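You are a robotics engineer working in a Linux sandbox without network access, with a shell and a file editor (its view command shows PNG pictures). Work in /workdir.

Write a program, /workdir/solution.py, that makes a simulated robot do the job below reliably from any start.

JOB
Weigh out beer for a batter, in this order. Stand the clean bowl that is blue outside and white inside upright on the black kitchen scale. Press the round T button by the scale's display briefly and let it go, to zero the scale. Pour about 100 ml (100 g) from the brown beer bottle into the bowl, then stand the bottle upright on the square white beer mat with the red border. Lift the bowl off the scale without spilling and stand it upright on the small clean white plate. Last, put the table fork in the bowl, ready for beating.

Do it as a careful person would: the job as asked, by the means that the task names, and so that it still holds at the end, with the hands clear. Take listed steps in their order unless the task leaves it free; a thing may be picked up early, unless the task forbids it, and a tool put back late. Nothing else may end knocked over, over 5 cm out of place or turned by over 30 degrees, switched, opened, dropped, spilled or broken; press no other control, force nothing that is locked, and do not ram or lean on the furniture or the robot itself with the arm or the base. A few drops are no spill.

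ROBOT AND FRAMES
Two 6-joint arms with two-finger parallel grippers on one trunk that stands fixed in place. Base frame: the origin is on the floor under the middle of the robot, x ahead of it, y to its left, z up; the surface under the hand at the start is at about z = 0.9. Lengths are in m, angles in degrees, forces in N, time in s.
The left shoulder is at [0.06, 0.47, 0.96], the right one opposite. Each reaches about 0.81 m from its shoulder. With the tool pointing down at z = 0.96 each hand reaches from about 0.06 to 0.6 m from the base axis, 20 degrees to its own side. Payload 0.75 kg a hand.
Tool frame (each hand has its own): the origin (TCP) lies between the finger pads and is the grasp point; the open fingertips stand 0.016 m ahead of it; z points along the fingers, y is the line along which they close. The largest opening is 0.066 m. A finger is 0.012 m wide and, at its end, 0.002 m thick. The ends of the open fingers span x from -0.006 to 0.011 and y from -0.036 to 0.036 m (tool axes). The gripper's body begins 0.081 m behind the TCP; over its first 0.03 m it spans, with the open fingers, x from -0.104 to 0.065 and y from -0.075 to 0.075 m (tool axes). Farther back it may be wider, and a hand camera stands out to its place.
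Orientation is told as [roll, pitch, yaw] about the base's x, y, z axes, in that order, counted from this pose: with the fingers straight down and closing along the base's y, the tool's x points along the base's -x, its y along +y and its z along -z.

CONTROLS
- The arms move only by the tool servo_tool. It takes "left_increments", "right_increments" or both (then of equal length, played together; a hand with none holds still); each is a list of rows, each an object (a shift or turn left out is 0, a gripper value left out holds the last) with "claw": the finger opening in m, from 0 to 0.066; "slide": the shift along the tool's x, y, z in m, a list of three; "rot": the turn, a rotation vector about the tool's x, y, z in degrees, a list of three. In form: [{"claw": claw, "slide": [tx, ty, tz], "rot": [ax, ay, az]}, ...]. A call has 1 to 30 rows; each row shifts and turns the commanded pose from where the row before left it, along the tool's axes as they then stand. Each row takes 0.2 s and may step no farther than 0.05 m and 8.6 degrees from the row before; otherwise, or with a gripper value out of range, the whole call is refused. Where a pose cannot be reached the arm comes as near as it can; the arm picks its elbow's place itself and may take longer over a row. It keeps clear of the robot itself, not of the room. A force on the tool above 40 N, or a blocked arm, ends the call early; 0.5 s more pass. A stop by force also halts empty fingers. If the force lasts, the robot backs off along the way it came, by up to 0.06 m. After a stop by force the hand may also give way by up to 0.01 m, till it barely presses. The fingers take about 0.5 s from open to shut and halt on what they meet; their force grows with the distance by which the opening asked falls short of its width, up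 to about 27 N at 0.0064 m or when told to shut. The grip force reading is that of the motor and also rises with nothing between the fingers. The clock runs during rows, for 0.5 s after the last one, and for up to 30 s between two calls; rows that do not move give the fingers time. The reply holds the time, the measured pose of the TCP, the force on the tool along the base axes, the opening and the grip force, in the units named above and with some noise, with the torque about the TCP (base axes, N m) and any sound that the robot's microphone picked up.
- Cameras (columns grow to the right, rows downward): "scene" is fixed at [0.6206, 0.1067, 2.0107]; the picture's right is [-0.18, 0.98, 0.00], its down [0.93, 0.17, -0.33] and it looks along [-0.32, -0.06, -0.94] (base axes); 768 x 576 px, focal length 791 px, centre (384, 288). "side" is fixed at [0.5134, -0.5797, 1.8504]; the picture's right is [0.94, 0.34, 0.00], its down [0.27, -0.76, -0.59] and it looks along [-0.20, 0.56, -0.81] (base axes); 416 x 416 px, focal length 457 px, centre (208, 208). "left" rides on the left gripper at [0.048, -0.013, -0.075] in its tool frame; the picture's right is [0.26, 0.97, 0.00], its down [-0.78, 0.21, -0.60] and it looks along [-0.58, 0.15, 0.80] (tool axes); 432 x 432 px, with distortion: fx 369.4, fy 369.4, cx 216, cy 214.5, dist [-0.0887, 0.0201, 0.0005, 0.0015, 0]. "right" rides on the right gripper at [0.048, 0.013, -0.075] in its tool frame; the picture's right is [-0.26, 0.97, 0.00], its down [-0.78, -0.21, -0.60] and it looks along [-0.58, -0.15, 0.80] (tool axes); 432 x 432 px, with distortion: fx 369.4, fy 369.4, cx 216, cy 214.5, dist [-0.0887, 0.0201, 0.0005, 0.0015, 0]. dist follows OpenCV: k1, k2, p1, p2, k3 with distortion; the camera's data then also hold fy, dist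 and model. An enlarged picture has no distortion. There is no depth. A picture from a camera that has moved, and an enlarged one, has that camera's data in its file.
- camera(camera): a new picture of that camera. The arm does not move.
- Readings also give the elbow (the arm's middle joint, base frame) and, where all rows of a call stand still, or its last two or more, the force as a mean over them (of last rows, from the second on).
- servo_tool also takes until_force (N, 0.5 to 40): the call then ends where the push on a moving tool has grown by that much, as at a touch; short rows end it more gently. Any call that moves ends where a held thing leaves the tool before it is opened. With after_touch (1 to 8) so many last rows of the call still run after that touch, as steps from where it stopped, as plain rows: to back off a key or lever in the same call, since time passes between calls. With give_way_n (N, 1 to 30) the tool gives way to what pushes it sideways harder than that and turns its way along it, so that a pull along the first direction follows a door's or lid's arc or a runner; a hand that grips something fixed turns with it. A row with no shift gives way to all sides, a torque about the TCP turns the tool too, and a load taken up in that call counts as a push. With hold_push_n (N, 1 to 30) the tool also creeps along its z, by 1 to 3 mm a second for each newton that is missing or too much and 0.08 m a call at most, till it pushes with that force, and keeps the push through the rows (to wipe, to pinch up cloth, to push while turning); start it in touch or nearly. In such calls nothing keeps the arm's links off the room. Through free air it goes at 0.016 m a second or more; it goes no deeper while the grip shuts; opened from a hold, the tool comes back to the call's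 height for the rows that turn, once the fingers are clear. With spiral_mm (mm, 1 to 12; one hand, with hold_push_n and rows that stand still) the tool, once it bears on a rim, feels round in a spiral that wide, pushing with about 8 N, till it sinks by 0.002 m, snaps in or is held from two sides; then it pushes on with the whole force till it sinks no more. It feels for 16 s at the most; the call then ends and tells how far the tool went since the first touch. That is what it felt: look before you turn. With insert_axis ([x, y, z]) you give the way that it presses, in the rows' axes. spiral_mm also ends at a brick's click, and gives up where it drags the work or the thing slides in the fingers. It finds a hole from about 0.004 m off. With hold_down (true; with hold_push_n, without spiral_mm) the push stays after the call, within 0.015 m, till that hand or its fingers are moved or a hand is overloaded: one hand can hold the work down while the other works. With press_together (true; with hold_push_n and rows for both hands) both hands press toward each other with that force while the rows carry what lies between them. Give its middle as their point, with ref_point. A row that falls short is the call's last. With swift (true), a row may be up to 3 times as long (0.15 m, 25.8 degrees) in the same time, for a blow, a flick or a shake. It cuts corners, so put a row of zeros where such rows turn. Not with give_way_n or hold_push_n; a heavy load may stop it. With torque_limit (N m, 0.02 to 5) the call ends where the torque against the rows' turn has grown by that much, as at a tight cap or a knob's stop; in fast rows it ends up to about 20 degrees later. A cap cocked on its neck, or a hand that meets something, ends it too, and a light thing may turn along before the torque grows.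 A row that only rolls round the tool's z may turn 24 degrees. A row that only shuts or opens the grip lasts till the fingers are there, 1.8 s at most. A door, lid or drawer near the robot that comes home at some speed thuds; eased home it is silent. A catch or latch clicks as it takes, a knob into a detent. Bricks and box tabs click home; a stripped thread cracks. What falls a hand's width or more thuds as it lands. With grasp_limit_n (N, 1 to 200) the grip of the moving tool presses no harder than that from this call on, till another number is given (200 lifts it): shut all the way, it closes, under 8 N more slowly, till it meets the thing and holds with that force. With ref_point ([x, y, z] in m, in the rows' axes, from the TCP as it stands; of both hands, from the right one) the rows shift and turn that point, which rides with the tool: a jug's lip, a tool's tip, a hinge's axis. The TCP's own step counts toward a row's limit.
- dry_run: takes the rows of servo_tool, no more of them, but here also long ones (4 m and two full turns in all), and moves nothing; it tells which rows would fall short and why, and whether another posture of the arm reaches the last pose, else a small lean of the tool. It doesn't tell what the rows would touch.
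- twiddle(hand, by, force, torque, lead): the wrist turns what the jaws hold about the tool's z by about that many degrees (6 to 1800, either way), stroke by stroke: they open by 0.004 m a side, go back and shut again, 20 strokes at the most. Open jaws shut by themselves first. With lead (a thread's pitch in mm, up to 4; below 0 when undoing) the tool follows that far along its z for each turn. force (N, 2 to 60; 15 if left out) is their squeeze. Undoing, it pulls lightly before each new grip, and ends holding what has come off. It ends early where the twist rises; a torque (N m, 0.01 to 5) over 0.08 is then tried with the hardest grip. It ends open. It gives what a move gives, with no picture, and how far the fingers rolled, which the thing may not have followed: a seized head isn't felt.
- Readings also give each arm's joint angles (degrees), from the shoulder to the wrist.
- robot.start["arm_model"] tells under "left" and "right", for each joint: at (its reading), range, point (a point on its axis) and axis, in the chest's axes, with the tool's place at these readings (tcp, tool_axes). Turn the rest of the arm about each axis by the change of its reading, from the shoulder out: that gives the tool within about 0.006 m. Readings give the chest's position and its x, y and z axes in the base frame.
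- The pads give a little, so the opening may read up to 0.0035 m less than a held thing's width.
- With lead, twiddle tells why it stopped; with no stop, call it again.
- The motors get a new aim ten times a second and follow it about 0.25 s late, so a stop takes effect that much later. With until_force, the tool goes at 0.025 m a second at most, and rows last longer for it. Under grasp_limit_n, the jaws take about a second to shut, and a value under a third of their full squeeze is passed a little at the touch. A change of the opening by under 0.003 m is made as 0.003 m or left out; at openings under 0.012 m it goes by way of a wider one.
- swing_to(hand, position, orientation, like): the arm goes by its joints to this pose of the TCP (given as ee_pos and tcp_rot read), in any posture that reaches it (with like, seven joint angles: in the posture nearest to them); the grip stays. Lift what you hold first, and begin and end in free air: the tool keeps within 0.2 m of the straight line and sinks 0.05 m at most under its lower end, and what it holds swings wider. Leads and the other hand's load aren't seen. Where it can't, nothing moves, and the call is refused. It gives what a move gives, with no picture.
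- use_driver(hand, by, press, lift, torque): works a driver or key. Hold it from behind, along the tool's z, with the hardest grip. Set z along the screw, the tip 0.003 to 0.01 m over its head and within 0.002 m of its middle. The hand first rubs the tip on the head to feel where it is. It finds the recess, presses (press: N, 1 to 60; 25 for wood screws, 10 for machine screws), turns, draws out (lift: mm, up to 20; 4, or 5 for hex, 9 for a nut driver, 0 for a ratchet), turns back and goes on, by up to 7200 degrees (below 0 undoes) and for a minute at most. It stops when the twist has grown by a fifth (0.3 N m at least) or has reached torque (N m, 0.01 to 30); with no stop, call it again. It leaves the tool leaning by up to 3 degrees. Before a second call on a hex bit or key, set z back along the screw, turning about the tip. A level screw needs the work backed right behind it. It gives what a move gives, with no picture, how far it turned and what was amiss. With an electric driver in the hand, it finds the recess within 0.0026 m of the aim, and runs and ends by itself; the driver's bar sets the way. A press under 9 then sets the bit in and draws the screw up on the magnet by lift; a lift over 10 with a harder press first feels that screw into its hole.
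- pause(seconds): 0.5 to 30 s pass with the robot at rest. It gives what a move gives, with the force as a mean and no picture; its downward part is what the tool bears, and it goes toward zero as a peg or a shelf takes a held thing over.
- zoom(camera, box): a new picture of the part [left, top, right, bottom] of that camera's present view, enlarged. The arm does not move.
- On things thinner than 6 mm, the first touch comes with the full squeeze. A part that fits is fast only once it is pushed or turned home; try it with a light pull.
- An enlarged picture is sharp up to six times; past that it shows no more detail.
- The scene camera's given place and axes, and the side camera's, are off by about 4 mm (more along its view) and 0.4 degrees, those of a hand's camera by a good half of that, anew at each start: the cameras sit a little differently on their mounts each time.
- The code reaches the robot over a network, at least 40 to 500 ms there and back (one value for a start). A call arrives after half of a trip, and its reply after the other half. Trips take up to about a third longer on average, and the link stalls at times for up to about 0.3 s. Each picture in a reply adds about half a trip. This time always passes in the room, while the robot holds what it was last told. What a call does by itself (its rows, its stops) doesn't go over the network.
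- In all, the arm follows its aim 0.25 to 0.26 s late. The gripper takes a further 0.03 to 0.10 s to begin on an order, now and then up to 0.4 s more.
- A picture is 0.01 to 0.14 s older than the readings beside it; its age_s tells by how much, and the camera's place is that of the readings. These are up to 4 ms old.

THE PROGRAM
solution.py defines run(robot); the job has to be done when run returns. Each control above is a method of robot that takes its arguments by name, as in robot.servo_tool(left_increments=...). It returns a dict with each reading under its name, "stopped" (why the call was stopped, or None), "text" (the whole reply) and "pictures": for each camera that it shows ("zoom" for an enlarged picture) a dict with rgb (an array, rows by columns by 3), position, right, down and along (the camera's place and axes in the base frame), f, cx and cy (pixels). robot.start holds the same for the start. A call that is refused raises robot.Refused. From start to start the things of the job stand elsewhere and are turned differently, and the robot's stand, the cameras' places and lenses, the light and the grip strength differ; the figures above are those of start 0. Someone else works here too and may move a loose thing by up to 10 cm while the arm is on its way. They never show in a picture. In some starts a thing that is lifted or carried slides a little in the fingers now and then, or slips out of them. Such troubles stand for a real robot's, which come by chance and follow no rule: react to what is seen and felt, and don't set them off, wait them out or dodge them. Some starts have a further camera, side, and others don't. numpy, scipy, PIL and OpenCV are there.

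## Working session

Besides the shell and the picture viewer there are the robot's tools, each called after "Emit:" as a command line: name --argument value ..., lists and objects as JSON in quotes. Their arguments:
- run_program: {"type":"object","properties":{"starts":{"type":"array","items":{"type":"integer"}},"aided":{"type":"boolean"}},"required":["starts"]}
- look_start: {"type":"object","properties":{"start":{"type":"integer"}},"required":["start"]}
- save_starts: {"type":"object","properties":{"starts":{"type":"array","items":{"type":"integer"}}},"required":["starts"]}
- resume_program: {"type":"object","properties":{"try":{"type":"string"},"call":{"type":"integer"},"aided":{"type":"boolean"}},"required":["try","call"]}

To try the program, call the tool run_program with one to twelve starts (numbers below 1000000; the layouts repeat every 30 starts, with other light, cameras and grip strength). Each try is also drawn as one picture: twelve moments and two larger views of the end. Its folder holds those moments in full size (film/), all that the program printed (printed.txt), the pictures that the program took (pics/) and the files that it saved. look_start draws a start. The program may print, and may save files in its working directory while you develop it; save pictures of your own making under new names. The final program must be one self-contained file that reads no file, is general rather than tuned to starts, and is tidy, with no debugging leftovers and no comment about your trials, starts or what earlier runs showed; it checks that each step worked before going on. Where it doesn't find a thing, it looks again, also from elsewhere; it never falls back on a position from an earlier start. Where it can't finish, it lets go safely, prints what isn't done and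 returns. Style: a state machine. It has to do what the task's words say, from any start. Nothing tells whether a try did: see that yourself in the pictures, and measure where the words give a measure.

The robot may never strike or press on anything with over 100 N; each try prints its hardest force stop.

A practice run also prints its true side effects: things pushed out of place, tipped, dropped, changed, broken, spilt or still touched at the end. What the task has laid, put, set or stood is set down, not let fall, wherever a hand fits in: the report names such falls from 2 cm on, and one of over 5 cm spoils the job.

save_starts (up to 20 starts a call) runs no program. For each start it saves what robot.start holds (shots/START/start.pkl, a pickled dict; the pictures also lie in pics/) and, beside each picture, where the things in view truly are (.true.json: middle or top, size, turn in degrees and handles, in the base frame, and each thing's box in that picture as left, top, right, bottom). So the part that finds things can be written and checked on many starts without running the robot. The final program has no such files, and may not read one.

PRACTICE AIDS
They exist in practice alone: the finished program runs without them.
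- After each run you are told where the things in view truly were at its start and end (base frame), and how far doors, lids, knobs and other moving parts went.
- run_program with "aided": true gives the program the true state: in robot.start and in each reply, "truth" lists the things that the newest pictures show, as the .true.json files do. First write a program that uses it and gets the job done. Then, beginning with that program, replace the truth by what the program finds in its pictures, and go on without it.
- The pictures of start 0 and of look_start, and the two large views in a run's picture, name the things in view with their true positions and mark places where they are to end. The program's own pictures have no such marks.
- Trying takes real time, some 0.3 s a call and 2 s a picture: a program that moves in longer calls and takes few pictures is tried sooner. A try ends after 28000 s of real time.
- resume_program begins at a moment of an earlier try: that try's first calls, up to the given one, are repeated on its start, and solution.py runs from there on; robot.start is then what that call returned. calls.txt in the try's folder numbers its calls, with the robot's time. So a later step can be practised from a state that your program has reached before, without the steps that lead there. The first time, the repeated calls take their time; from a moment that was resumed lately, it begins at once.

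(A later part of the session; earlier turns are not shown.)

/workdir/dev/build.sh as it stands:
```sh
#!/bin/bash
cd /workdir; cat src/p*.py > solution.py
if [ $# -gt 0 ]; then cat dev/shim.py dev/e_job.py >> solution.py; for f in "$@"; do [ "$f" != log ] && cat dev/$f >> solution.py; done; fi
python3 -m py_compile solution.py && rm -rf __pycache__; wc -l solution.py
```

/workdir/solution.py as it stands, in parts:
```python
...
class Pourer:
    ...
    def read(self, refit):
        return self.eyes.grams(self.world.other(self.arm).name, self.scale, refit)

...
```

```bash
cd /workdir; cat src/p1_base.py src/p5_display.py | cut -c1-200
```

```text
"""Weigh out beer for a batter: bowl on the scale, tare, pour, bottle on the mat, bowl on the plate, fork in."""
import copy
from itertools import product

import cv2
import numpy as np
from scipy.ndimage import map_coordinates
from scipy.spatial.transform import Rotation

# ---------------------------------------------------------------- geometry

DEG = np.pi / 180
UP = np.array([0.0, 0.0, 1.0])
TOOL_DOWN = np.diag([-1.0, 1.0, -1.0])


def rot_axis(angle, axis):
    """Rotation matrices about a coordinate axis, for any array of angles."""
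    angle = np.asarray(angle, float)
    i, j = (axis + 1) % 3, (axis + 2) % 3
    out = np.zeros(angle.shape + (3, 3))
    out[..., axis, axis] = 1
    out[..., i, i] = out[..., j, j] = np.cos(angle)
    out[..., j, i] = np.sin(angle)
    out[..., i, j] = -np.sin(angle)
    return out


def rot_x(angle):
    return rot_axis(angle, 0)


def rot_y(angle):
    return rot_axis(angle, 1)


def rot_z(angle):
    return rot_axis(angle, 2)


def rot_exp(vector):
    return Rotation.from_rotvec(np.reshape(vector, (-1, 3))).as_matrix().reshape(np.shape(vector) + (3,))


def rot_log(matrix):
    return Rotation.from_matrix(np.reshape(matrix, (-1, 3, 3))).as_rotvec().reshape(np.shape(matrix)[:-1])


def turned(matrix, vector):
    return (matrix @ np.asarray(vector, float)[..., None])[..., 0]


def placed(pose, points):
    """Points given in a pose's own axes, for any array of poses."""
    return points @ np.swapaxes(pose[0], -1, -2) + pose[1][..., None, :]


def compose(first, second):
    return first[0] @ second[0], first[1] + turned(first[0], second[1])


def invert(pose):
    back = np.swapaxes(pose[0], -1, -2)
    return back, -turned(back, pose[1])


def heading(angle):
    angle = np.asarray(angle, float)
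    return np.stack([np.cos(angle), np.sin(angle), np.zeros_like(angle)], -1)


def bearing(vector):
    return np.arctan2(vector[..., 1], vector[..., 0])


def norm(vector):
    return np.linalg.norm(vector, axis=-1)


def unit(vector):
    vector = np.asarray(vector, float)
    return vector / (norm(vector)[..., None] + 1e-12)


def at_height(point, z):
    return np.array([point[0], point[1], z])


def grid(*axes):
    return np.stack(np.meshgrid(*axes, indexing="ij"), -1).reshape(-1, len(axes))


def between(start, end, share):
    """Poses on the straight way between two poses."""
    share = np.asarray(share, float)[:, None]
    return start[0] @ rot_exp(share * rot_log(start[0].T @ end[0])), start[1] + (end[1] - start[1]) * share


def smooth(t):
    t = np.clip(t, 0, 1)
    return t * t * (3 - 2 * t)


def eased(count):
    return smooth(np.arange(1, count + 1) / count)


# ---------------------------------------------------------------- arm kinematics

UPPER_ARM = np.array([0.06, 0.0, 0.3])
FOREARM = 0.3
WRIST_TO_TCP = 0.2
JOINT_LOW = np.array([-175, -104, 2, -175, -105, -175]) * DEG
JOINT_HIGH = np.array([175, 70, 178, 175, 126, 175]) * DEG
REAL_JOINTS = [0, 1, 3, 4, 5, 6]
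OPEN = 0.066
FINGERTIP = np.array([0.0025, 0.0, 0.016])
FINGER_BALLS, HAND_BALLS = 8, 21


def chain(shoulder, q):
    """Tool axes, TCP, elbow and wrist for any array of joint angles."""
    waist = rot_z(q[..., 0])
    elbow = shoulder + waist @ rot_y(q[..., 1]) @ UPPER_ARM
    fore = waist @ rot_y(q[..., 1] + q[..., 2])
    wrist = elbow + fore[..., 2] * FOREARM
    rot = fore @ rot_z(q[..., 3]) @ rot_y(q[..., 4]) @ rot_z(q[..., 5])
    return rot, wrist + rot[..., 2] * WRIST_TO_TCP, elbow, wrist


def solve_joints(shoulder, rot, pos):
    """Joint angles with the elbow up and the wrist bent forward, for any array of poses; NaN where out of reach."""
    reach = pos - rot[..., 2] * WRIST_TO_TCP - shoulder
    span, upper = norm(reach), norm(UPPER_ARM)
    waist = np.arctan2(reach[..., 1], reach[..., 0])
    lean = np.arctan2(norm(reach[..., :2]), reach[..., 2])
    with np.errstate(invalid="ignore"):
        lift = lean - np.arccos((upper ** 2 + span ** 2 - FOREARM ** 2) / (2 * upper * span))
        fore = lean + np.arccos((FOREARM ** 2 + span ** 2 - upper ** 2) / (2 * FOREARM * span))
    lift = lift - np.arctan2(UPPER_ARM[0], UPPER_ARM[2])
    rest = np.swapaxes(rot_z(waist) @ rot_y(fore), -1, -2) @ rot
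    return np.stack([waist, lift, fore - lift, np.arctan2(rest[..., 1, 2], rest[..., 0, 2]),
                     np.arccos(np.clip(rest[..., 2, 2], -1, 1)), np.arctan2(rest[..., 2, 1], -rest[..., 2, 0])], -1)


def hand_balls(opening):
    """The hand as balls in tool axes (x, y, z, radius), the fingers first."""
    fingers = [(x, side * (opening / 2 + out), z, radius) for side in (-1, 1) for x, out, z, radius in (
        (0.002, 0.001, 0.009, 0.007), (0.0, 0.003, -0.008, 0.009), (-0.002, 0.006, -0.027, 0.013),
        (-0.004, 0.009, -0.052, 0.02))]
    rail = [(x, y, -0.097, 0.022) for x in (-0.018, 0.018) for y in (-0.058, -0.02, 0.02, 0.058)]
    return np.array(fingers + rail + [(0.046, 0, -0.088, 0.028), (-0.045, 0, -0.115, 0.028), (-0.082, 0, -0.103, 0.03),
                                      (0, 0, -0.135, 0.042), (0, 0, -0.17, 0.04)])


def arm_balls(shoulder, q, opening):
    """Centres and radii of the balls that make up hand, forearm and upper arm, for any array of joint angles."""
    rot, pos, elbow, wrist = chain(shoulder, q)
    hand, share = hand_balls(opening), np.linspace(0, 1, 6)[:, None]
    fore = wrist[..., None, :] + share * (elbow - wrist)[..., None, :]
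    upper = elbow[..., None, :] + share[1:] * (shoulder - elbow)[..., None, :]
    return (np.concatenate([placed((rot, pos), hand[:, :3]), fore, upper], -2),
            np.r_[hand[:, 3], 0.042, 0.036, 0.04, 0.036, 0.036, 0.05, 0.05, 0.045, 0.045, 0.06, 0.075])


def finger_corners(opening, side):
    """Corners of a block round one finger, in tool axes."""
    return np.array([(x, side * (opening / 2 + y), z) for z, xs, ys in (
        (0.018, (-0.008, 0.013), (-0.002, 0.005)), (-0.045, (-0.034, 0.016), (-0.002, 0.024))) for x in xs for y in ys])


def heft(q, mass):
    """What the shoulder bears, in kg m, from the arm's own weight and a held mass."""
    rot, pos, elbow, wrist = chain(np.zeros(3), q)
    return ((0.85 * elbow + 0.46 * wrist + 0.96 * (pos - 0.09 * rot[..., 2]) + mass * pos) * heading(q[..., 0])).sum(-1)


def strain(q):
    """Cost of a path of postures (last two axes: step, joint); infinite if the arm cannot follow it."""
    with np.errstate(invalid="ignore"):
        margin = np.minimum(q - JOINT_LOW, JOINT_HIGH - q).min((-1, -2)) / DEG
        bent = q[..., 4].min(-1) / DEG
        elbow = q[..., 2].min(-1) / DEG
        jump = np.abs(np.diff(q, axis=-2)).max((-1, -2), initial=0) / DEG
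        cost = (np.maximum(25 - margin, 0) / 12) ** 2 + (np.maximum(32 - bent, 0) / 10) ** 2 \
            + (np.maximum(60 - elbow, 0) / 16) ** 2
        return np.where((margin > 5) & (bent > 6) & (elbow > 27) & (jump < 60), cost, np.inf)


# ---------------------------------------------------------------- the scale's display

GLYPH_ART = """\
   .+..   |   ...    |   .++.   |   ...    |     ...  | ........ |   .++.   |......... |   .++.   |   .+.    |  +##+.+#+|
 .#####+  |  +###.   | .#####+  | .#####+  |    +###  |.#######+ |  +#####  |######### | +######  | +#####.  | ###++###+|
 ###++##. | +####.   |.###++##+ | ###+###+ |   .####  |.##.....  | +##++##+ |.+++++### |.##+..##+ |.##+.###. |.##+  .##+|
.##.  ##+ |.#+.##.   |.##.  ### |.##   ### |   +####  |.##       |.##.  ... |      ##. |+##   ### |+##   ##+ |+##    ##+|
+##   +## |   .##.   |      +## |      +#+ |  .#++##  |.##       |.##       |     +#+  |+##   ##+ |##+   +## |+##    ##+|
+##   +## |   .##.   |     .##+ |     .##. |  ## +##  |.##+###+  |+##.+++.  |    .##   | ##+..##. |##+   +## |+##    ##+|
+##   .## |   .##.   |    .###  |   +###.  | +#. .##  |+#######+ |+#######. |    ##+   |  #####.  |+##. .### |+##    ##+|
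+##   .## |   .##.   |   .###.  |   +###+  |.#+  .##  |.++.  ### |+##+ .### |   .##    | ###++##. | ######## |.##+  +##+|
+##   +## |   .##.   |  .##+    |      ##+ |##.  +##. |      .##.|+##   .## |   ##+    |+##   +## | .+##++## | +#######+|
.##   +## |   .##.   | .##+     |      .## |#########+|      .##.|+##   .## |  .##.    |##+   .##.|      +#+ |  +##+ ##+|
.##.  ##+ |   .##.   |.##+      |+##   +## |+++++###+.|+#+   +## |.##.  +## |  +##     |###   +## |.++   ##+ |       ##+|
 +##++##. | .++###+. |+###+++++ |.###++##+ |     .##  |.##+.+##+ | ###.+##+ |  +##     |+##+..##+ |.##+.###  | +#+  .##.|
  #####.  |.########.|+######## | .#####+  |     .##  | +#####+  |  #####+  |  ##+     | +######  | +#####.  | +######+ |
   ...    | ........ | ........ |   ....   |      ..  |   ...    |   ....   |  ..      |   ....   |   ...    |  .++++.  |"""
GLYPHS = [cv2.GaussianBlur(cv2.resize(np.float32([[" .+#".index(mark) for mark in line.split("|")[index]]
                                                  for line in GLYPH_ART.split("\n")]), (20, 28)), (0, 0), 0.7)
          for index in range(11)]
DIGIT_WIDTH = 0.556


def read_display(view, scale_pose):
    """The grams on the display, or None if they cannot be read for sure. The text is centred and shrinks to fit."""
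    image = view.rgb @ GREEN
    cell = grid(np.arange(36) - 17.5, np.arange(28) - 13.5) * DIGIT_WIDTH / 20

    def likeness(across, down, size):
        flat = (cell + (down, across)) * size - (0.0022, 0)
        ink = -sample(image, view.project(placed(scale_pose, Scale.display - np.c_[flat, np.zeros(len(flat))])))
        return np.array([cv2.matchTemplate(ink.reshape(36, 28), glyph, cv2.TM_CCOEFF_NORMED).max() for glyph in GLYPHS])

    readings = []
    for count in (1, 2, 3):
        width = DIGIT_WIDTH * count + 0.889
        size = min(0.021, 0.051 / width)
        digits = np.array([likeness((k + 0.5) * DIGIT_WIDTH - width / 2, 0, size)[:10] for k in range(count)])
        ranked = np.sort(digits)
        fit = min(ranked[:, -1].min(), likeness(width / 2 - 0.305, 0.19, size)[10])
        if fit > 0.8 and (ranked[:, -1] - ranked[:, -2]).min() > 0.02:
            readings.append((fit, int("".join(map(str, digits.argmax(1))))))
    return max(readings)[1] if readings else None
```

```bash
cd /workdir; bash dev/build.sh; awk 'length>120' solution.py | wc -l; grep -nE "open\(|pickle|truth|import |START|/workdir|os\.|sys\." solution.py; python3 -m pyflakes solution.py 2>&1 | head; python3 - <<'E'
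import ast,re
src=open('/workdir/solution.py').read(); t=ast.parse(src)
names=[n.name for n in ast.walk(t) if isinstance(n,(ast.FunctionDef,ast.ClassDef))]
names+= [x.id for n in ast.walk(t) if isinstance(n,ast.Assign) for tt in n.targets for x in ast.walk(tt) if isinstance(x,ast.Name)]
names+= [x.attr for n in ast.walk(t) if isinstance(n,ast.Assign) for tt in n.targets for x in ast.walk(tt) if isinstance(x,ast.Attribute)]
print([n for n in set(names) if len(re.findall(r'\b'+n+r'\b',src))<2])
E
```

```text
2148 solution.py
14
2:import copy
3:from itertools import product
5:import cv2
6:import numpy as np
7:from scipy.ndimage import map_coordinates
8:from scipy.spatial.transform import Rotation
353:        reply = self.link.call("swing_to", hand=self.name, position=pos.tolist(), orientation=angles.tolist(),
python3.13: No module named pyflakes
[]
```

```bash
cd /workdir; cp solution.py dev/final_020.py; rm -rf dev/src_020; cp -r src dev/src_020; md5sum solution.py
```

```text
98bf9dca8a3423f64d63fab15ec4faec  solution.py
```

Emit:
run_program --starts '[8109,8712,9313,9915,10516,11117,11718,12319,12920,13521,14122,14723]'

```text
start 8109: the program ran to its end; ended at 332 s after 243 calls; force stops 0; side effects: none; picture: runs/020_start8109/film.png
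truly, at the start (base frame, m): cereal bowl middle [0.337, 0.168, 0.934], turned 154.0 degrees; kitchen scale pan top [0.428, -0.04, 0.918], turned -90.0 degrees; kitchen scale tare button middle [0.324, -0.095, 0.919], slid to -0.0 (shut 0.0, open 0.002); beer bottle middle [0.497, 0.123, 1.004], turned 68.0 degrees; beer mat middle [0.372, 0.38, 0.902], turned 159.0 degrees; side plate top [0.42, -0.24, 0.906], turned -90.0 degrees; table fork middle [0.255, -0.172, 0.907], turned -84.0 degrees; kitchen scale middle [0.41, -0.04, 0.909], turned -90.0 degrees; dish brush middle [0.371, -0.705, 0.916], turned 0.0 degrees; side plate middle [0.42, -0.24, 0.91], turned -90.0 degrees; relief valve middle [0.628, -0.513, 0.96], slid to -0.0 (shut 0.0, open 0.008); sprayer plunger middle [0.615, -0.529, 0.928], slid to 0.0 (shut 0.0, open 0.085); sprayer pump head middle [0.639, -0.422, 0.945], turned -5.0 degrees; funnel middle [0.605, -0.665, 0.962], turned -90.0 degrees; thumb lever middle [0.661, -0.53, 0.912], turned to -0.0 degrees (shut 0.0, open 14.0)
truly, at the end (base frame, m): cereal bowl middle [0.42, -0.239, 0.94], turned 115.0 degrees; kitchen scale pan top [0.428, -0.04, 0.918], turned -90.0 degrees; kitchen scale tare button middle [0.324, -0.095, 0.919], slid to -0.0 (shut 0.0, open 0.002); beer bottle middle [0.37, 0.375, 1.006], turned 100.0 degrees; beer mat middle [0.373, 0.38, 0.902], turned 159.0 degrees; side plate top [0.42, -0.24, 0.906], turned -90.0 degrees; table fork middle [0.446, -0.191, 0.964], turned -118.0 degrees; sink plug middle [0.365, 0.68, 0.913], turned -90.0 degrees; dish brush middle [0.371, -0.705, 0.916], turned 0.0 degrees
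truly, parts that move: kitchen scale tare button slides from 0 (shut) to 2 (open) mm: -0 at the start, -0 to -0 on the way, -0 at the end; relief valve slides from 0 (shut) to 8 (open) mm: -0 at the start, -0 to -0 on the way, -0 at the end; sprayer plunger slides from 0 (shut) to 85 (open) mm: 0 at the start, 0 to 0 on the way, 0 at the end; thumb lever turns from 0 (shut) to 14 (open) degrees: -0 at the start, -0 to -0 on the way, -0 at the end; soap pump slides from 0 (shut) to 11 (open) mm: -0 at the start, -0 to -0 on the way, -0 at the end; dishwasher start button slides from 0 (shut) to 2 (open) mm: -0 at the start, -0 to -0 on the way, -0 at the end
   0.0 s  survey
   5.1 s  calibrate
  57.0 s  bowl to scale
 108.1 s  zero scale
 132.5 s  pour
 206.4 s  bottle to mat
 232.7 s  bowl to plate
 281.2 s  fork to bowl
 330.4 s  inspect
Done. The scale showed 99 g of beer.

start 8712: the program ran to its end; ended at 382 s after 238 calls; force stops 0; side effects: none; picture: runs/020_start8712/film.png
truly, at the start (base frame, m): cereal bowl middle [0.29, 0.056, 0.934], turned 87.0 degrees; kitchen scale pan top [0.428, -0.14, 0.918], turned -90.0 degrees; kitchen scale tare button middle [0.324, -0.195, 0.919], slid to -0.0 (shut 0.0, open 0.002); beer bottle middle [0.541, 0.054, 1.004], turned 148.0 degrees; beer mat middle [0.314, 0.204, 0.901], turned -4.0 degrees; side plate top [0.42, -0.34, 0.906], turned -90.0 degrees; table fork middle [0.272, -0.366, 0.907], turned 104.0 degrees; sink plug middle [0.365, 0.58, 0.913], turned -90.0 degrees; kitchen scale middle [0.41, -0.14, 0.909], turned -90.0 degrees; side plate middle [0.42, -0.34, 0.91], turned -90.0 degrees; spoon middle [0.375, 0.75, 0.909], turned -78.0 degrees; dishwasher program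 dial middle [0.248, -0.308, 0.777], turned to 0.0 degrees (shut 0.0, open 240.0)
truly, at the end (base frame, m): cereal bowl middle [0.423, -0.34, 0.94], turned 23.0 degrees; kitchen scale pan top [0.428, -0.14, 0.918], turned -90.0 degrees; kitchen scale tare button middle [0.324, -0.195, 0.919], slid to -0.0 (shut 0.0, open 0.002); beer bottle middle [0.315, 0.202, 1.005], turned 164.0 degrees; beer mat middle [0.314, 0.204, 0.901], turned -4.0 degrees; side plate top [0.42, -0.34, 0.906], turned -90.0 degrees; table fork middle [0.45, -0.388, 0.963], turned 119.0 degrees; dish brush middle [0.371, -0.805, 0.916], turned 0.0 degrees; sink plug middle [0.365, 0.58, 0.913], turned -90.0 degrees
truly, parts that move: kitchen scale tare button slides from 0 (shut) to 2 (open) mm: -0 at the start, -0 to -0 on the way, -0 at the end; dishwasher program dial turns from 0 (shut) to 240 (open) degrees: 0 at the start, 0 to 0 on the way, 0 at the end; dishwasher power button slides from 0 (shut) to 2 (open) mm: -0 at the start, -0 to -0 on the way, -0 at the end; soap pump slides from 0 (shut) to 11 (open) mm: -0 at the start, -0 to -0 on the way, -0 at the end; sprayer plunger slides from 0 (shut) to 85 (open) mm: 0 at the start, 0 to 0 on the way, 0 at the end; dishwasher start button slides from 0 (shut) to 2 (open) mm: -0 at the start, -0 to -0 on the way, -0 at the end
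   0.0 s  survey
   5.2 s  calibrate
  62.0 s  bowl to scale
 130.2 s  zero scale
 168.6 s  pour
 255.3 s  bottle to mat
 285.1 s  bowl to plate
 333.1 s  fork to bowl
 378.7 s  inspect
Done. The scale showed 101 g of beer.

start 9313: the program ran to its end; ended at 363 s after 234 calls; force stops 0; side effects: none; picture: runs/020_start9313/film.png
truly, at the start (base frame, m): cereal bowl middle [0.427, 0.113, 0.934], turned -169.0 degrees; kitchen scale pan top [0.428, -0.09, 0.918], turned -90.0 degrees; kitchen scale tare button middle [0.324, -0.145, 0.919], slid to -0.0 (shut 0.0, open 0.002); beer bottle middle [0.576, 0.124, 1.004], turned -90.0 degrees; beer mat middle [0.298, 0.368, 0.901], turned 7.0 degrees; side plate top [0.42, -0.29, 0.906], turned -90.0 degrees; table fork middle [0.28, -0.336, 0.907], turned 99.0 degrees; kitchen scale middle [0.41, -0.09, 0.909], turned -90.0 degrees; side plate middle [0.42, -0.29, 0.91], turned -90.0 degrees
truly, at the end (base frame, m): cereal bowl middle [0.422, -0.29, 0.94], turned 154.0 degrees; kitchen scale pan top [0.428, -0.09, 0.918], turned -90.0 degrees; kitchen scale tare button middle [0.324, -0.145, 0.919], slid to -0.0 (shut 0.0, open 0.002); beer bottle middle [0.297, 0.364, 1.005], turned -61.0 degrees; beer mat middle [0.298, 0.368, 0.901], turned 7.0 degrees; side plate top [0.42, -0.29, 0.906], turned -90.0 degrees; table fork middle [0.451, -0.336, 0.963], turned 123.0 degrees; sink plug middle [0.365, 0.63, 0.913], turned -90.0 degrees; dish brush middle [0.371, -0.755, 0.916], turned 0.0 degrees
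truly, parts that move: kitchen scale tare button slides from 0 (shut) to 2 (open) mm: -0 at the start, -0 to -0 on the way, -0 at the end; mixer tap spout turns from 0 (shut) to 60 (open) degrees: 24 at the start, 24 to 24 on the way, 24 at the end; dishwasher start button slides from 0 (shut) to 2 (open) mm: -0 at the start, -0 to -0 on the way, -0 at the end; sprayer plunger slides from 0 (shut) to 85 (open) mm: 0 at the start, 0 to 0 on the way, 0 at the end; dishwasher door turns from 0 (shut) to 88 (open) degrees: -0 at the start, -0 to -0 on the way, -0 at the end; relief valve slides from 0 (shut) to 8 (open) mm: -0 at the start, -0 to -0 on the way, -0 at the end
   0.0 s  survey
   6.5 s  calibrate
  61.2 s  bowl to scale
 112.4 s  zero scale
 136.8 s  pour
 225.5 s  bottle to mat
 255.5 s  bowl to plate
 308.6 s  fork to bowl
 360.1 s  inspect
Done. The scale showed 102 g of beer.

start 9915: the program ran to its end; ended at 387 s after 282 calls; force stops 0; side effects: none; picture: runs/020_start9915/film.png
truly, at the start (base frame, m): cereal bowl middle [0.407, 0.136, 0.934], turned -178.0 degrees; kitchen scale pan top [0.428, -0.04, 0.918], turned -90.0 degrees; kitchen scale tare button middle [0.324, -0.095, 0.919], slid to -0.0 (shut 0.0, open 0.002); beer bottle middle [0.544, 0.113, 1.004], turned 51.0 degrees; beer mat middle [0.364, 0.324, 0.902], turned -110.0 degrees; side plate top [0.42, -0.24, 0.906], turned -90.0 degrees; table fork middle [0.252, -0.258, 0.907], turned 85.0 degrees; kitchen scale middle [0.41, -0.04, 0.909], turned -90.0 degrees; dish brush middle [0.371, -0.705, 0.916], turned 0.0 degrees; side plate middle [0.42, -0.24, 0.91], turned -90.0 degrees; relief valve middle [0.628, -0.513, 0.96], slid to -0.0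 (shut 0.0, open 0.008); sprayer plunger middle [0.615, -0.529, 0.928], slid to 0.0 (shut 0.0, open 0.085); sprayer pump head middle [0.639, -0.422, 0.945], turned -5.0 degrees; funnel middle [0.605, -0.665, 0.962], turned -90.0 degrees; thumb lever middle [0.661, -0.53, 0.912], turned to -0.0 degrees (shut 0.0, open 14.0)
truly, at the end (base frame, m): cereal bowl middle [0.421, -0.237, 0.94], turned 129.0 degrees; kitchen scale pan top [0.428, -0.04, 0.918], turned -90.0 degrees; kitchen scale tare button middle [0.324, -0.095, 0.919], slid to -0.0 (shut 0.0, open 0.002); beer bottle middle [0.363, 0.317, 1.006], turned 75.0 degrees; beer mat middle [0.365, 0.324, 0.902], turned -110.0 degrees; side plate top [0.42, -0.24, 0.906], turned -90.0 degrees; table fork middle [0.435, -0.286, 0.964], turned 109.0 degrees; dish brush middle [0.371, -0.705, 0.916], turned 0.0 degrees
truly, parts that move: kitchen scale tare button slides from 0 (shut) to 2 (open) mm: -0 at the start, -0 to -0 on the way, -0 at the end; relief valve slides from 0 (shut) to 8 (open) mm: -0 at the start, -0 to -0 on the way, -0 at the end; sprayer plunger slides from 0 (shut) to 85 (open) mm: 0 at the start, 0 to 0 on the way, 0 at the end; thumb lever turns from 0 (shut) to 14 (open) degrees: -0 at the start, -0 to -0 on the way, -0 at the end; soap pump slides from 0 (shut) to 11 (open) mm: -0 at the start, -0 to -0 on the way, -0 at the end; dishwasher start button slides from 0 (shut) to 2 (open) mm: -0 at the start, -0 to -0 on the way, -0 at the end; dishwasher door turns from 0 (shut) to 88 (open) degrees: -0 at the start, -0 to -0 on the way, -0 at the end
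   0.0 s  survey
   5.1 s  calibrate
  56.0 s  bowl to scale
  93.7 s  trouble: the bowl has slid in the fingers
 115.5 s  bowl to scale
 166.8 s  zero scale
 193.5 s  pour
 268.9 s  bottle to mat
 294.6 s  bowl to plate
 336.0 s  fork to bowl
 385.5 s  inspect
Done. The scale showed 99 g of beer.

start 10516: the program ran to its end; ended at 429 s after 238 calls; force stops 0; side effects: none; picture: runs/020_start10516/film.png
truly, at the start (base frame, m): cereal bowl middle [0.33, 0.218, 0.934], turned -44.0 degrees; kitchen scale pan top [0.428, 0.01, 0.918], turned -90.0 degrees; kitchen scale tare button middle [0.324, -0.045, 0.919], slid to -0.0 (shut 0.0, open 0.002); beer bottle middle [0.511, 0.233, 1.004], turned -113.0 degrees; beer mat middle [0.353, 0.409, 0.901], turned 115.0 degrees; side plate top [0.42, -0.19, 0.906], turned -90.0 degrees; table fork middle [0.265, -0.236, 0.907], turned 86.0 degrees; dish brush middle [0.371, -0.655, 0.916], turned 0.0 degrees; relief valve middle [0.628, -0.463, 0.96], slid to -0.0 (shut 0.0, open 0.008); kitchen scale middle [0.41, 0.01, 0.909], turned -90.0 degrees; sprayer plunger middle [0.615, -0.479, 0.928], slid to 0.0 (shut 0.0, open 0.085); side plate middle [0.42, -0.19, 0.91], turned -90.0 degrees; funnel middle [0.605, -0.615, 0.962], turned -90.0 degrees; sprayer pump head middle [0.639, -0.372, 0.945], turned -5.0 degrees; thumb lever middle [0.661, -0.48, 0.912], turned to -0.0 degrees (shut 0.0, open 14.0); patterned tumbler middle [0.652, 0.159, 0.946], turned -78.0 degrees
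truly, at the end (base frame, m): cereal bowl middle [0.423, -0.189, 0.94], turned -66.0 degrees; kitchen scale pan top [0.428, 0.01, 0.918], turned -90.0 degrees; kitchen scale tare button middle [0.324, -0.045, 0.919], slid to -0.0 (shut 0.0, open 0.002); beer bottle middle [0.356, 0.407, 1.005], turned -95.0 degrees; beer mat middle [0.353, 0.409, 0.901], turned 115.0 degrees; side plate top [0.42, -0.19, 0.906], turned -90.0 degrees; table fork middle [0.448, -0.231, 0.964], turned 120.0 degrees; sink plug middle [0.365, 0.73, 0.913], turned -90.0 degrees; dish brush middle [0.371, -0.655, 0.916], turned 0.0 degrees; spoon middle [0.375, 0.9, 0.909], turned -78.0 degrees
truly, parts that move: kitchen scale tare button slides from 0 (shut) to 2 (open) mm: -0 at the start, -0 to -0 on the way, -0 at the end; relief valve slides from 0 (shut) to 8 (open) mm: -0 at the start, -0 to -0 on the way, -0 at the end; sprayer plunger slides from 0 (shut) to 85 (open) mm: 0 at the start, 0 to 0 on the way, 0 at the end; thumb lever turns from 0 (shut) to 14 (open) degrees: -0 at the start, -0 to -0 on the way, -0 at the end; dishwasher program dial turns from 0 (shut) to 240 (open) degrees: 0 at the start, 0 to 0 on the way, 0 at the end; soap pump slides from 0 (shut) to 11 (open) mm: -0 at the start, -0 to -0 on the way, -0 at the end; dishwasher start button slides from 0 (shut) to 2 (open) mm: -0 at the start, -0 to -0 on the way, -0 at the end
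   0.0 s  survey
   5.3 s  calibrate
  62.6 s  bowl to scale
 124.7 s  zero scale
 157.7 s  pour
 269.1 s  bottle to mat
 306.9 s  bowl to plate
 366.2 s  fork to bowl
 423.3 s  inspect
Done. The scale showed 103 g of beer.

start 11117: the program ran to its end; ended at 473 s after 241 calls; force stops 0; side effects: none; picture: runs/020_start11117/film.png
truly, at the start (base frame, m): cereal bowl middle [0.412, 0.066, 0.934], turned -178.0 degrees; kitchen scale pan top [0.528, -0.14, 0.918], turned -90.0 degrees; kitchen scale tare button middle [0.424, -0.195, 0.919], slid to -0.0 (shut 0.0, open 0.002); beer bottle middle [0.616, 0.005, 1.004], turned 120.0 degrees; beer mat middle [0.43, 0.276, 0.901], turned -96.0 degrees; side plate top [0.52, -0.34, 0.906], turned -90.0 degrees; table fork middle [0.367, -0.469, 0.907], turned 89.0 degrees; sink plug middle [0.465, 0.58, 0.913], turned -90.0 degrees; kitchen scale middle [0.51, -0.14, 0.909], turned -90.0 degrees; spoon middle [0.475, 0.75, 0.909], turned -78.0 degrees; side plate middle [0.52, -0.34, 0.91], turned -90.0 degrees; dishwasher power button middle [0.357, -0.247, 0.771], slid to -0.0 (shut 0.0, open 0.002); dishwasher program dial middle [0.348, -0.308, 0.777], turned to 0.0 degrees (shut 0.0, open 240.0)
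truly, at the end (base frame, m): cereal bowl middle [0.521, -0.342, 0.94], turned 120.0 degrees; kitchen scale pan top [0.528, -0.14, 0.918], turned -90.0 degrees; kitchen scale tare button middle [0.424, -0.195, 0.919], slid to -0.0 (shut 0.0, open 0.002); beer bottle middle [0.43, 0.274, 1.005], turned 161.0 degrees; beer mat middle [0.43, 0.276, 0.901], turned -96.0 degrees; side plate top [0.52, -0.34, 0.906], turned -90.0 degrees; table fork middle [0.562, -0.376, 0.964], turned 141.0 degrees; sink plug middle [0.465, 0.58, 0.913], turned -90.0 degrees; dish brush middle [0.471, -0.805, 0.916], turned 0.0 degrees
truly, parts that move: kitchen scale tare button slides from 0 (shut) to 2 (open) mm: -0 at the start, -0 to -0 on the way, -0 at the end; dishwasher power button slides from 0 (shut) to 2 (open) mm: -0 at the start, -0 to -0 on the way, -0 at the end; dishwasher program dial turns from 0 (shut) to 240 (open) degrees: 0 at the start, 0 to 0 on the way, 0 at the end; relief valve slides from 0 (shut) to 8 (open) mm: -0 at the start, -0 to -0 on the way, -0 at the end; soap pump slides from 0 (shut) to 11 (open) mm: -0 at the start, -0 to -0 on the way, -0 at the end; dishwasher start button slides from 0 (shut) to 2 (open) mm: -0 at the start, -0 to -0 on the way, -0 at the end; sprayer plunger slides from 0 (shut) to 85 (open) mm: 0 at the start, 0 to 0 on the way, 0 at the end
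   0.0 s  survey
   5.7 s  calibrate
  66.6 s  bowl to scale
 145.5 s  zero scale
 190.3 s  pour
 308.5 s  bottle to mat
 346.5 s  bowl to plate
 403.3 s  fork to bowl
 467.6 s  inspect
Done. The scale showed 101 g of beer.

start 11718: the program ran to its end; ended at 369 s after 236 calls; force stops 0; side effects: none; picture: runs/020_start11718/film.png
truly, at the start (base frame, m): cereal bowl middle [0.37, 0.14, 0.934], turned -90.0 degrees; kitchen scale pan top [0.428, -0.04, 0.918], turned -90.0 degrees; kitchen scale tare button middle [0.324, -0.095, 0.919], slid to -0.0 (shut 0.0, open 0.002); beer bottle middle [0.522, 0.137, 1.004], turned 109.0 degrees; beer mat middle [0.33, 0.288, 0.901], turned -154.0 degrees; side plate top [0.42, -0.24, 0.906], turned -90.0 degrees; table fork middle [0.28, -0.219, 0.907], turned -90.0 degrees; dish brush middle [0.371, -0.705, 0.916], turned 0.0 degrees; kitchen scale middle [0.41, -0.04, 0.909], turned -90.0 degrees; side plate middle [0.42, -0.24, 0.91], turned -90.0 degrees; relief valve middle [0.628, -0.513, 0.96], slid to -0.0 (shut 0.0, open 0.008); sprayer plunger middle [0.615, -0.529, 0.928], slid to 0.0 (shut 0.0, open 0.085); sprayer pump head middle [0.639, -0.422, 0.945], turned -5.0 degrees; funnel middle [0.605, -0.665, 0.962], turned -90.0 degrees; thumb lever middle [0.661, -0.53, 0.912], turned to -0.0 degrees (shut 0.0, open 14.0)
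truly, at the end (base frame, m): cereal bowl middle [0.419, -0.24, 0.94], turned -141.0 degrees; kitchen scale pan top [0.428, -0.04, 0.918], turned -90.0 degrees; kitchen scale tare button middle [0.324, -0.095, 0.919], slid to -0.0 (shut 0.0, open 0.002); beer bottle middle [0.334, 0.287, 1.005], turned 125.0 degrees; beer mat middle [0.33, 0.288, 0.901], turned -154.0 degrees; side plate top [0.42, -0.24, 0.906], turned -90.0 degrees; table fork middle [0.443, -0.193, 0.964], turned -119.0 degrees; dish brush middle [0.371, -0.705, 0.916], turned 0.0 degrees
truly, parts that move: kitchen scale tare button slides from 0 (shut) to 2 (open) mm: -0 at the start, -0 to -0 on the way, -0 at the end; relief valve slides from 0 (shut) to 8 (open) mm: -0 at the start, -0 to -0 on the way, -0 at the end; sprayer plunger slides from 0 (shut) to 85 (open) mm: 0 at the start, 0 to 0 on the way, 0 at the end; thumb lever turns from 0 (shut) to 14 (open) degrees: -0 at the start, -0 to -0 on the way, -0 at the end; soap pump slides from 0 (shut) to 11 (open) mm: -0 at the start, -0 to -0 on the way, -0 at the end; dishwasher start button slides from 0 (shut) to 2 (open) mm: -0 at the start, -0 to -0 on the way, -0 at the end; dishwasher door turns from 0 (shut) to 88 (open) degrees: -0 at the start, -0 to -0 on the way, -0 at the end
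   0.0 s  survey
   5.5 s  calibrate
  58.0 s  bowl to scale
 109.8 s  zero scale
 137.5 s  pour
 232.2 s  bottle to mat
 263.0 s  bowl to plate
 315.1 s  fork to bowl
 365.0 s  inspect
Done. The scale showed 100 g of beer.

start 12319: the program ran to its end; ended at 310 s after 226 calls; force stops 0; side effects: none; picture: runs/020_start12319/film.png
truly, at the start (base frame, m): cereal bowl middle [0.351, 0.166, 0.934], turned 135.0 degrees; kitchen scale pan top [0.428, -0.04, 0.918], turned -90.0 degrees; kitchen scale tare button middle [0.324, -0.095, 0.919], slid to -0.0 (shut 0.0, open 0.002); beer bottle middle [0.517, 0.16, 1.004], turned 164.0 degrees; beer mat middle [0.372, 0.328, 0.902], turned 144.0 degrees; side plate top [0.42, -0.24, 0.906], turned -90.0 degrees; table fork middle [0.272, -0.302, 0.907], turned -98.0 degrees; kitchen scale middle [0.41, -0.04, 0.909], turned -90.0 degrees; dish brush middle [0.371, -0.705, 0.916], turned 0.0 degrees; side plate middle [0.42, -0.24, 0.91], turned -90.0 degrees; relief valve middle [0.628, -0.513, 0.96], slid to -0.0 (shut 0.0, open 0.008); sprayer plunger middle [0.615, -0.529, 0.928], slid to 0.0 (shut 0.0, open 0.085); sprayer pump head middle [0.639, -0.422, 0.945], turned -5.0 degrees; funnel middle [0.605, -0.665, 0.962], turned -90.0 degrees
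truly, at the end (base frame, m): cereal bowl middle [0.419, -0.239, 0.94], turned 80.0 degrees; kitchen scale pan top [0.428, -0.04, 0.918], turned -90.0 degrees; kitchen scale tare button middle [0.324, -0.095, 0.919], slid to -0.0 (shut 0.0, open 0.002); beer bottle middle [0.37, 0.324, 1.006], turned -175.0 degrees; beer mat middle [0.373, 0.328, 0.902], turned 143.0 degrees; side plate top [0.42, -0.24, 0.906], turned -90.0 degrees; table fork middle [0.446, -0.195, 0.964], turned -121.0 degrees; dish brush middle [0.371, -0.705, 0.916], turned 0.0 degrees
truly, parts that move: kitchen scale tare button slides from 0 (shut) to 2 (open) mm: -0 at the start, -0 to -0 on the way, -0 at the end; relief valve slides from 0 (shut) to 8 (open) mm: -0 at the start, -0 to -0 on the way, -0 at the end; sprayer plunger slides from 0 (shut) to 85 (open) mm: 0 at the start, 0 to 0 on the way, 0 at the end; dishwasher program dial turns from 0 (shut) to 240 (open) degrees: 0 at the start, 0 to 0 on the way, 0 at the end; dishwasher start button slides from 0 (shut) to 2 (open) mm: -0 at the start, -0 to -0 on the way, -0 at the end
   0.0 s  survey
   5.1 s  calibrate
  56.3 s  bowl to scale
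 101.5 s  zero scale
 127.2 s  pour
 197.9 s  bottle to mat
 223.2 s  bowl to plate
 266.6 s  fork to bowl
 308.6 s  inspect
Done. The scale showed 99 g of beer.

start 12920: the program ran to its end; ended at 322 s after 237 calls; force stops 0; side effects: none; picture: runs/020_start12920/film.png
truly, at the start (base frame, m): cereal bowl middle [0.411, 0.172, 0.934], turned -168.0 degrees; kitchen scale pan top [0.478, -0.04, 0.918], turned -90.0 degrees; kitchen scale tare button middle [0.374, -0.095, 0.919], slid to -0.0 (shut 0.0, open 0.002); beer bottle middle [0.583, 0.125, 1.004], turned 55.0 degrees; beer mat middle [0.334, 0.398, 0.901], turned -25.0 degrees; side plate top [0.47, -0.24, 0.906], turned -90.0 degrees; table fork middle [0.33, -0.219, 0.907], turned -90.0 degrees; dish brush middle [0.421, -0.705, 0.916], turned 0.0 degrees; side plate middle [0.47, -0.24, 0.91], turned -90.0 degrees; kitchen scale middle [0.46, -0.04, 0.909], turned -90.0 degrees; relief valve middle [0.678, -0.513, 0.96], slid to -0.0 (shut 0.0, open 0.008); sprayer plunger middle [0.665, -0.529, 0.928], slid to 0.0 (shut 0.0, open 0.085); sprayer pump head middle [0.689, -0.422, 0.945], turned -5.0 degrees
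truly, at the end (base frame, m): cereal bowl middle [0.472, -0.239, 0.94], turned 146.0 degrees; kitchen scale pan top [0.478, -0.04, 0.918], turned -90.0 degrees; kitchen scale tare button middle [0.374, -0.095, 0.919], slid to -0.0 (shut 0.0, open 0.002); beer bottle middle [0.335, 0.396, 1.005], turned 98.0 degrees; beer mat middle [0.334, 0.398, 0.901], turned -25.0 degrees; side plate top [0.47, -0.24, 0.906], turned -90.0 degrees; table fork middle [0.5, -0.192, 0.963], turned -122.0 degrees; sink plug middle [0.415, 0.68, 0.913], turned -90.0 degrees; spoon middle [0.425, 0.85, 0.909], turned -78.0 degrees; dish brush middle [0.421, -0.705, 0.916], turned 0.0 degrees
truly, parts that move: kitchen scale tare button slides from 0 (shut) to 2 (open) mm: -0 at the start, -0 to -0 on the way, -0 at the end; relief valve slides from 0 (shut) to 8 (open) mm: -0 at the start, -0 to -0 on the way, -0 at the end; sprayer plunger slides from 0 (shut) to 85 (open) mm: 0 at the start, 0 to 0 on the way, 0 at the end; mixer tap spout turns from 0 (shut) to 60 (open) degrees: 24 at the start, 24 to 24 on the way, 24 at the end; soap pump slides from 0 (shut) to 11 (open) mm: -0 at the start, -0 to -0 on the way, -0 at the end; thumb lever turns from 0 (shut) to 14 (open) degrees: -0 at the start, -0 to -0 on the way, -0 at the end; dishwasher start button slides from 0 (shut) to 2 (open) mm: -0 at the start, -0 to -0 on the way, -0 at the end; dishwasher door turns from 0 (shut) to 88 (open) degrees: -0 at the start, -0 to -0 on the way, -0 at the end
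   0.0 s  survey
   5.0 s  calibrate
  53.8 s  bowl to scale
 100.7 s  zero scale
 124.9 s  pour
 201.9 s  bottle to mat
 230.4 s  bowl to plate
 272.8 s  fork to bowl
 319.7 s  inspect
Done. The scale showed 98 g of beer.

start 13521: the program ran to its end; ended at 425 s after 233 calls; force stops 0; side effects: none; picture: runs/020_start13521/film.png
truly, at the start (base frame, m): cereal bowl middle [0.406, 0.157, 0.934], turned -82.0 degrees; kitchen scale pan top [0.478, -0.04, 0.918], turned -90.0 degrees; kitchen scale tare button middle [0.374, -0.095, 0.919], slid to -0.0 (shut 0.0, open 0.002); beer bottle middle [0.553, 0.159, 1.004], turned 112.0 degrees; beer mat middle [0.343, 0.337, 0.901], turned 4.0 degrees; side plate top [0.47, -0.24, 0.906], turned -90.0 degrees; table fork middle [0.327, -0.303, 0.907], turned -82.0 degrees; kitchen scale middle [0.46, -0.04, 0.909], turned -90.0 degrees; side plate middle [0.47, -0.24, 0.91], turned -90.0 degrees; dishwasher program dial middle [0.298, -0.208, 0.777], turned to 0.0 degrees (shut 0.0, open 240.0)
truly, at the end (base frame, m): cereal bowl middle [0.473, -0.238, 0.94], turned -125.0 degrees; kitchen scale pan top [0.478, -0.04, 0.918], turned -90.0 degrees; kitchen scale tare button middle [0.374, -0.095, 0.919], slid to -0.0 (shut 0.0, open 0.002); beer bottle middle [0.344, 0.334, 1.005], turned 138.0 degrees; beer mat middle [0.343, 0.337, 0.901], turned 4.0 degrees; side plate top [0.47, -0.24, 0.906], turned -90.0 degrees; table fork middle [0.49, -0.189, 0.964], turned -107.0 degrees; sink plug middle [0.415, 0.68, 0.913], turned -90.0 degrees; spoon middle [0.425, 0.85, 0.909], turned -78.0 degrees; dish brush middle [0.421, -0.705, 0.916], turned 0.0 degrees
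truly, parts that move: kitchen scale tare button slides from 0 (shut) to 2 (open) mm: -0 at the start, -0 to -0 on the way, -0 at the end; dishwasher program dial turns from 0 (shut) to 240 (open) degrees: 0 at the start, 0 to 0 on the way, 0 at the end; dishwasher start button slides from 0 (shut) to 2 (open) mm: -0 at the start, -0 to -0 on the way, -0 at the end; sprayer plunger slides from 0 (shut) to 85 (open) mm: 0 at the start, 0 to 0 on the way, 0 at the end
   0.0 s  survey
   6.8 s  calibrate
  66.3 s  bowl to scale
 133.0 s  zero scale
 161.0 s  pour
 276.2 s  bottle to mat
 310.1 s  bowl to plate
 368.9 s  fork to bowl
 420.3 s  inspect
Done. The scale showed 99 g of beer.

start 14122: the program ran to its end; ended at 359 s after 233 calls; force stops 0; side effects: none; picture: runs/020_start14122/film.png
truly, at the start (base frame, m): cereal bowl middle [0.334, 0.196, 0.934], turned -69.0 degrees; kitchen scale pan top [0.428, -0.04, 0.918], turned -90.0 degrees; kitchen scale tare button middle [0.324, -0.095, 0.919], slid to -0.0 (shut 0.0, open 0.002); beer bottle middle [0.515, 0.154, 1.004], turned -106.0 degrees; beer mat middle [0.312, 0.404, 0.901], turned -157.0 degrees; side plate top [0.42, -0.24, 0.906], turned -90.0 degrees; table fork middle [0.249, -0.239, 0.907], turned -89.0 degrees; dish brush middle [0.371, -0.705, 0.916], turned 0.0 degrees; kitchen scale middle [0.41, -0.04, 0.909], turned -90.0 degrees; side plate middle [0.42, -0.24, 0.91], turned -90.0 degrees; relief valve middle [0.628, -0.513, 0.96], slid to -0.0 (shut 0.0, open 0.008); sprayer plunger middle [0.615, -0.529, 0.928], slid to 0.0 (shut 0.0, open 0.085); sprayer pump head middle [0.639, -0.422, 0.945], turned -5.0 degrees; funnel middle [0.605, -0.665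, 0.962], turned -90.0 degrees; thumb lever middle [0.661, -0.53, 0.912], turned to -0.0 degrees (shut 0.0, open 14.0)
truly, at the end (base frame, m): cereal bowl middle [0.419, -0.239, 0.94], turned -118.0 degrees; kitchen scale pan top [0.428, -0.04, 0.918], turned -90.0 degrees; kitchen scale tare button middle [0.324, -0.095, 0.919], slid to -0.0 (shut 0.0, open 0.002); beer bottle middle [0.31, 0.408, 1.005], turned -74.0 degrees; beer mat middle [0.312, 0.404, 0.901], turned -157.0 degrees; side plate top [0.42, -0.24, 0.906], turned -90.0 degrees; table fork middle [0.447, -0.192, 0.963], turned -122.0 degrees; dish brush middle [0.371, -0.705, 0.916], turned 0.0 degrees
truly, parts that move: kitchen scale tare button slides from 0 (shut) to 2 (open) mm: -0 at the start, -0 to -0 on the way, -0 at the end; relief valve slides from 0 (shut) to 8 (open) mm: -0 at the start, -0 to -0 on the way, -0 at the end; sprayer plunger slides from 0 (shut) to 85 (open) mm: 0 at the start, 0 to 0 on the way, 0 at the end; thumb lever turns from 0 (shut) to 14 (open) degrees: -0 at the start, -0 to -0 on the way, -0 at the end; dishwasher start button slides from 0 (shut) to 2 (open) mm: -0 at the start, -0 to -0 on the way, -0 at the end
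   0.0 s  survey
   5.3 s  calibrate
  60.4 s  bowl to scale
 114.8 s  zero scale
 141.6 s  pour
 224.2 s  bottle to mat
 254.2 s  bowl to plate
 303.4 s  fork to bowl
 355.9 s  inspect
Done. The scale showed 100 g of beer.

start 14723: the program ran to its end; ended at 339 s after 227 calls; force stops 0; side effects: none; picture: runs/020_start14723/film.png
truly, at the start (base frame, m): cereal bowl middle [0.311, 0.165, 0.934], turned -89.0 degrees; kitchen scale pan top [0.428, -0.09, 0.918], turned -90.0 degrees; kitchen scale tare button middle [0.324, -0.145, 0.919], slid to -0.0 (shut 0.0, open 0.002); beer bottle middle [0.513, 0.133, 1.004], turned -144.0 degrees; beer mat middle [0.357, 0.334, 0.901], turned -22.0 degrees; side plate top [0.42, -0.29, 0.906], turned -90.0 degrees; table fork middle [0.267, -0.308, 0.907], turned -78.0 degrees; kitchen scale middle [0.41, -0.09, 0.909], turned -90.0 degrees; side plate middle [0.42, -0.29, 0.91], turned -90.0 degrees
truly, at the end (base frame, m): cereal bowl middle [0.42, -0.288, 0.94], turned -120.0 degrees; kitchen scale pan top [0.428, -0.09, 0.918], turned -90.0 degrees; kitchen scale tare button middle [0.324, -0.145, 0.919], slid to -0.0 (shut 0.0, open 0.002); beer bottle middle [0.359, 0.332, 1.005], turned -115.0 degrees; beer mat middle [0.357, 0.334, 0.901], turned -22.0 degrees; side plate top [0.42, -0.29, 0.906], turned -90.0 degrees; table fork middle [0.438, -0.24, 0.964], turned -111.0 degrees; dish brush middle [0.371, -0.755, 0.916], turned 0.0 degrees; sink plug middle [0.365, 0.63, 0.913], turned -90.0 degrees
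truly, parts that move: kitchen scale tare button slides from 0 (shut) to 2 (open) mm: -0 at the start, -0 to -0 on the way, -0 at the end; relief valve slides from 0 (shut) to 8 (open) mm: -0 at the start, -0 to -0 on the way, -0 at the end; sprayer plunger slides from 0 (shut) to 85 (open) mm: 0 at the start, 0 to 0 on the way, 0 at the end; soap pump slides from 0 (shut) to 11 (open) mm: -0 at the start, -0 to -0 on the way, -0 at the end; thumb lever turns from 0 (shut) to 14 (open) degrees: -0 at the start, -0 to -0 on the way, -0 at the end; dishwasher start button slides from 0 (shut) to 2 (open) mm: -0 at the start, -0 to -0 on the way, -0 at the end; dishwasher door turns from 0 (shut) to 88 (open) degrees: -0 at the start, -0 to -0 on the way, -0 at the end
   0.0 s  survey
   6.4 s  calibrate
  59.4 s  bowl to scale
 109.8 s  zero scale
 133.3 s  pour
 212.8 s  bottle to mat
 243.0 s  bowl to plate
 287.1 s  fork to bowl
 336.0 s  inspect
Done. The scale showed 99 g of beer.
```

```bash
cd /workdir; ls runs/020_start8109/film | tr '\n' ' '; echo; ls runs/020_start8109/pics/*.png | xargs -n1 basename | tr '\n' ' '; echo; head -c 700 runs/020_start8109/pics/$(ls runs/020_start8109/pics | grep zoom.json | sed -n 30p); cat dev/tile.py
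```

```text
00_0s.png 01_11s.png 02_36s.png 03_65s.png 04_85s.png 05_107s.png 06_132s.png 07_163s.png 08_192s.png 09_247s.png 10_291s.png 11_332s.png 
000_left.png 000_right.png 000_scene.png 000_side.png 004_scene.png 005_zoom.png 006_zoom.png 007_zoom.png 009_zoom.png 010_zoom.png 013_right.png 015_right.png 018_right.png 024_left.png 027_left.png 031_left.png 032_zoom.png 033_zoom.png 040_left.png 044_left.png 053_zoom.png 054_zoom.png 055_right.png 058_right.png 059_zoom.png 060_zoom.png 070_zoom.png 071_zoom.png 073_zoom.png 077_right.png 084_zoom.png 088_zoom.png 089_zoom.png 093_left.png 095_left.png 097_left.png 105_zoom.png 106_left.png 110_zoom.png 111_zoom.png 112_zoom.png 113_left.png 116_zoom.png 118_zoom.png 120_zoom.png 121_zoom.png 124_zoom.png 126_zoom.png 128_zoom.png 130_zoom.png 131_zoom.png 133_zoom.png 135_zoom.png 137_zoom.png 139_zoom.png 140_zoom.png 142_zoom.png 145_zoom.png 147_zoom.png 149_zoom.png 150_zoom.png 152_zoom.png 154_zoom.png 156_zoom.png 158_zoom.png 160_zoom.png 162_zoom.png 164_zoom.png 167_zoom.png 169_zoom.png 171_zoom.png 173_zoom.png 175_zoom.png 177_zoom.png 180_zoom.png 183_zoom.png 185_zoom.png 186_left.png 188_right.png 189_zoom.png 190_right.png 191_left.png 198_left.png 202_zoom.png 203_zoom.png 204_zoom.png 205_zoom.png 210_right.png 214_right.png 225_zoom.png 226_zoom.png 227_right.png 229_left.png 230_zoom.png 231_zoom.png 232_left.png 233_right.png 241_zoom.png 242_zoom.png 246_zoom.png 247_zoom.png 250_right.png 252_right.png 261_zoom.png 263_zoom.png 271_zoom.png 272_zoom.png 273_zoom.png 274_zoom.png 275_zoom.png 276_zoom.png 
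{"position": [0.5815, 0.0965, 2.0119], "right": [-0.4485, 0.8938, 0.0], "down": [0.8524, 0.4278, -0.3006], "along": [-0.2687, -0.1348, -0.9537], "f": 1534.1, "cx": 469.9, "cy": 115.2, "age_s": 0.111}import sys,cv2,numpy as np
def tile(ims,out,cols=3,h=400,labels=None):
    r=[]
    for k,im in enumerate(ims):
        if isinstance(im,str): im=cv2.imread(im)
        if im.ndim==2: im=cv2.cvtColor(im,cv2.COLOR_GRAY2BGR)
        im=cv2.resize(im,(int(im.shape[1]*h/im.shape[0]),h),interpolation=cv2.INTER_AREA if im.shape[0]>h else cv2.INTER_CUBIC)
        if labels: cv2.putText(im,str(labels[k]),(4,16),0,0.5,(0,255,255),1)
        r.append(im)
    rows=[np.hstack(r[i:i+cols]) for i in range(0,len(r),cols)]
    W=max(x.shape[1] for x in rows)
    cv2.imwrite(out,np.vstack([np.pad(x,((0,0),(0,W-x.shape[1]),(0,0))) for x in rows]),[cv2.IMWRITE_JPEG_QUALITY,92])
if __name__=='__main__':
    tile(sys.argv[4:],sys.argv[1],int(sys.argv[2]),int(sys.argv[3]),[s.split('/')[-1][:-4] for s in sys.argv[4:]])
```

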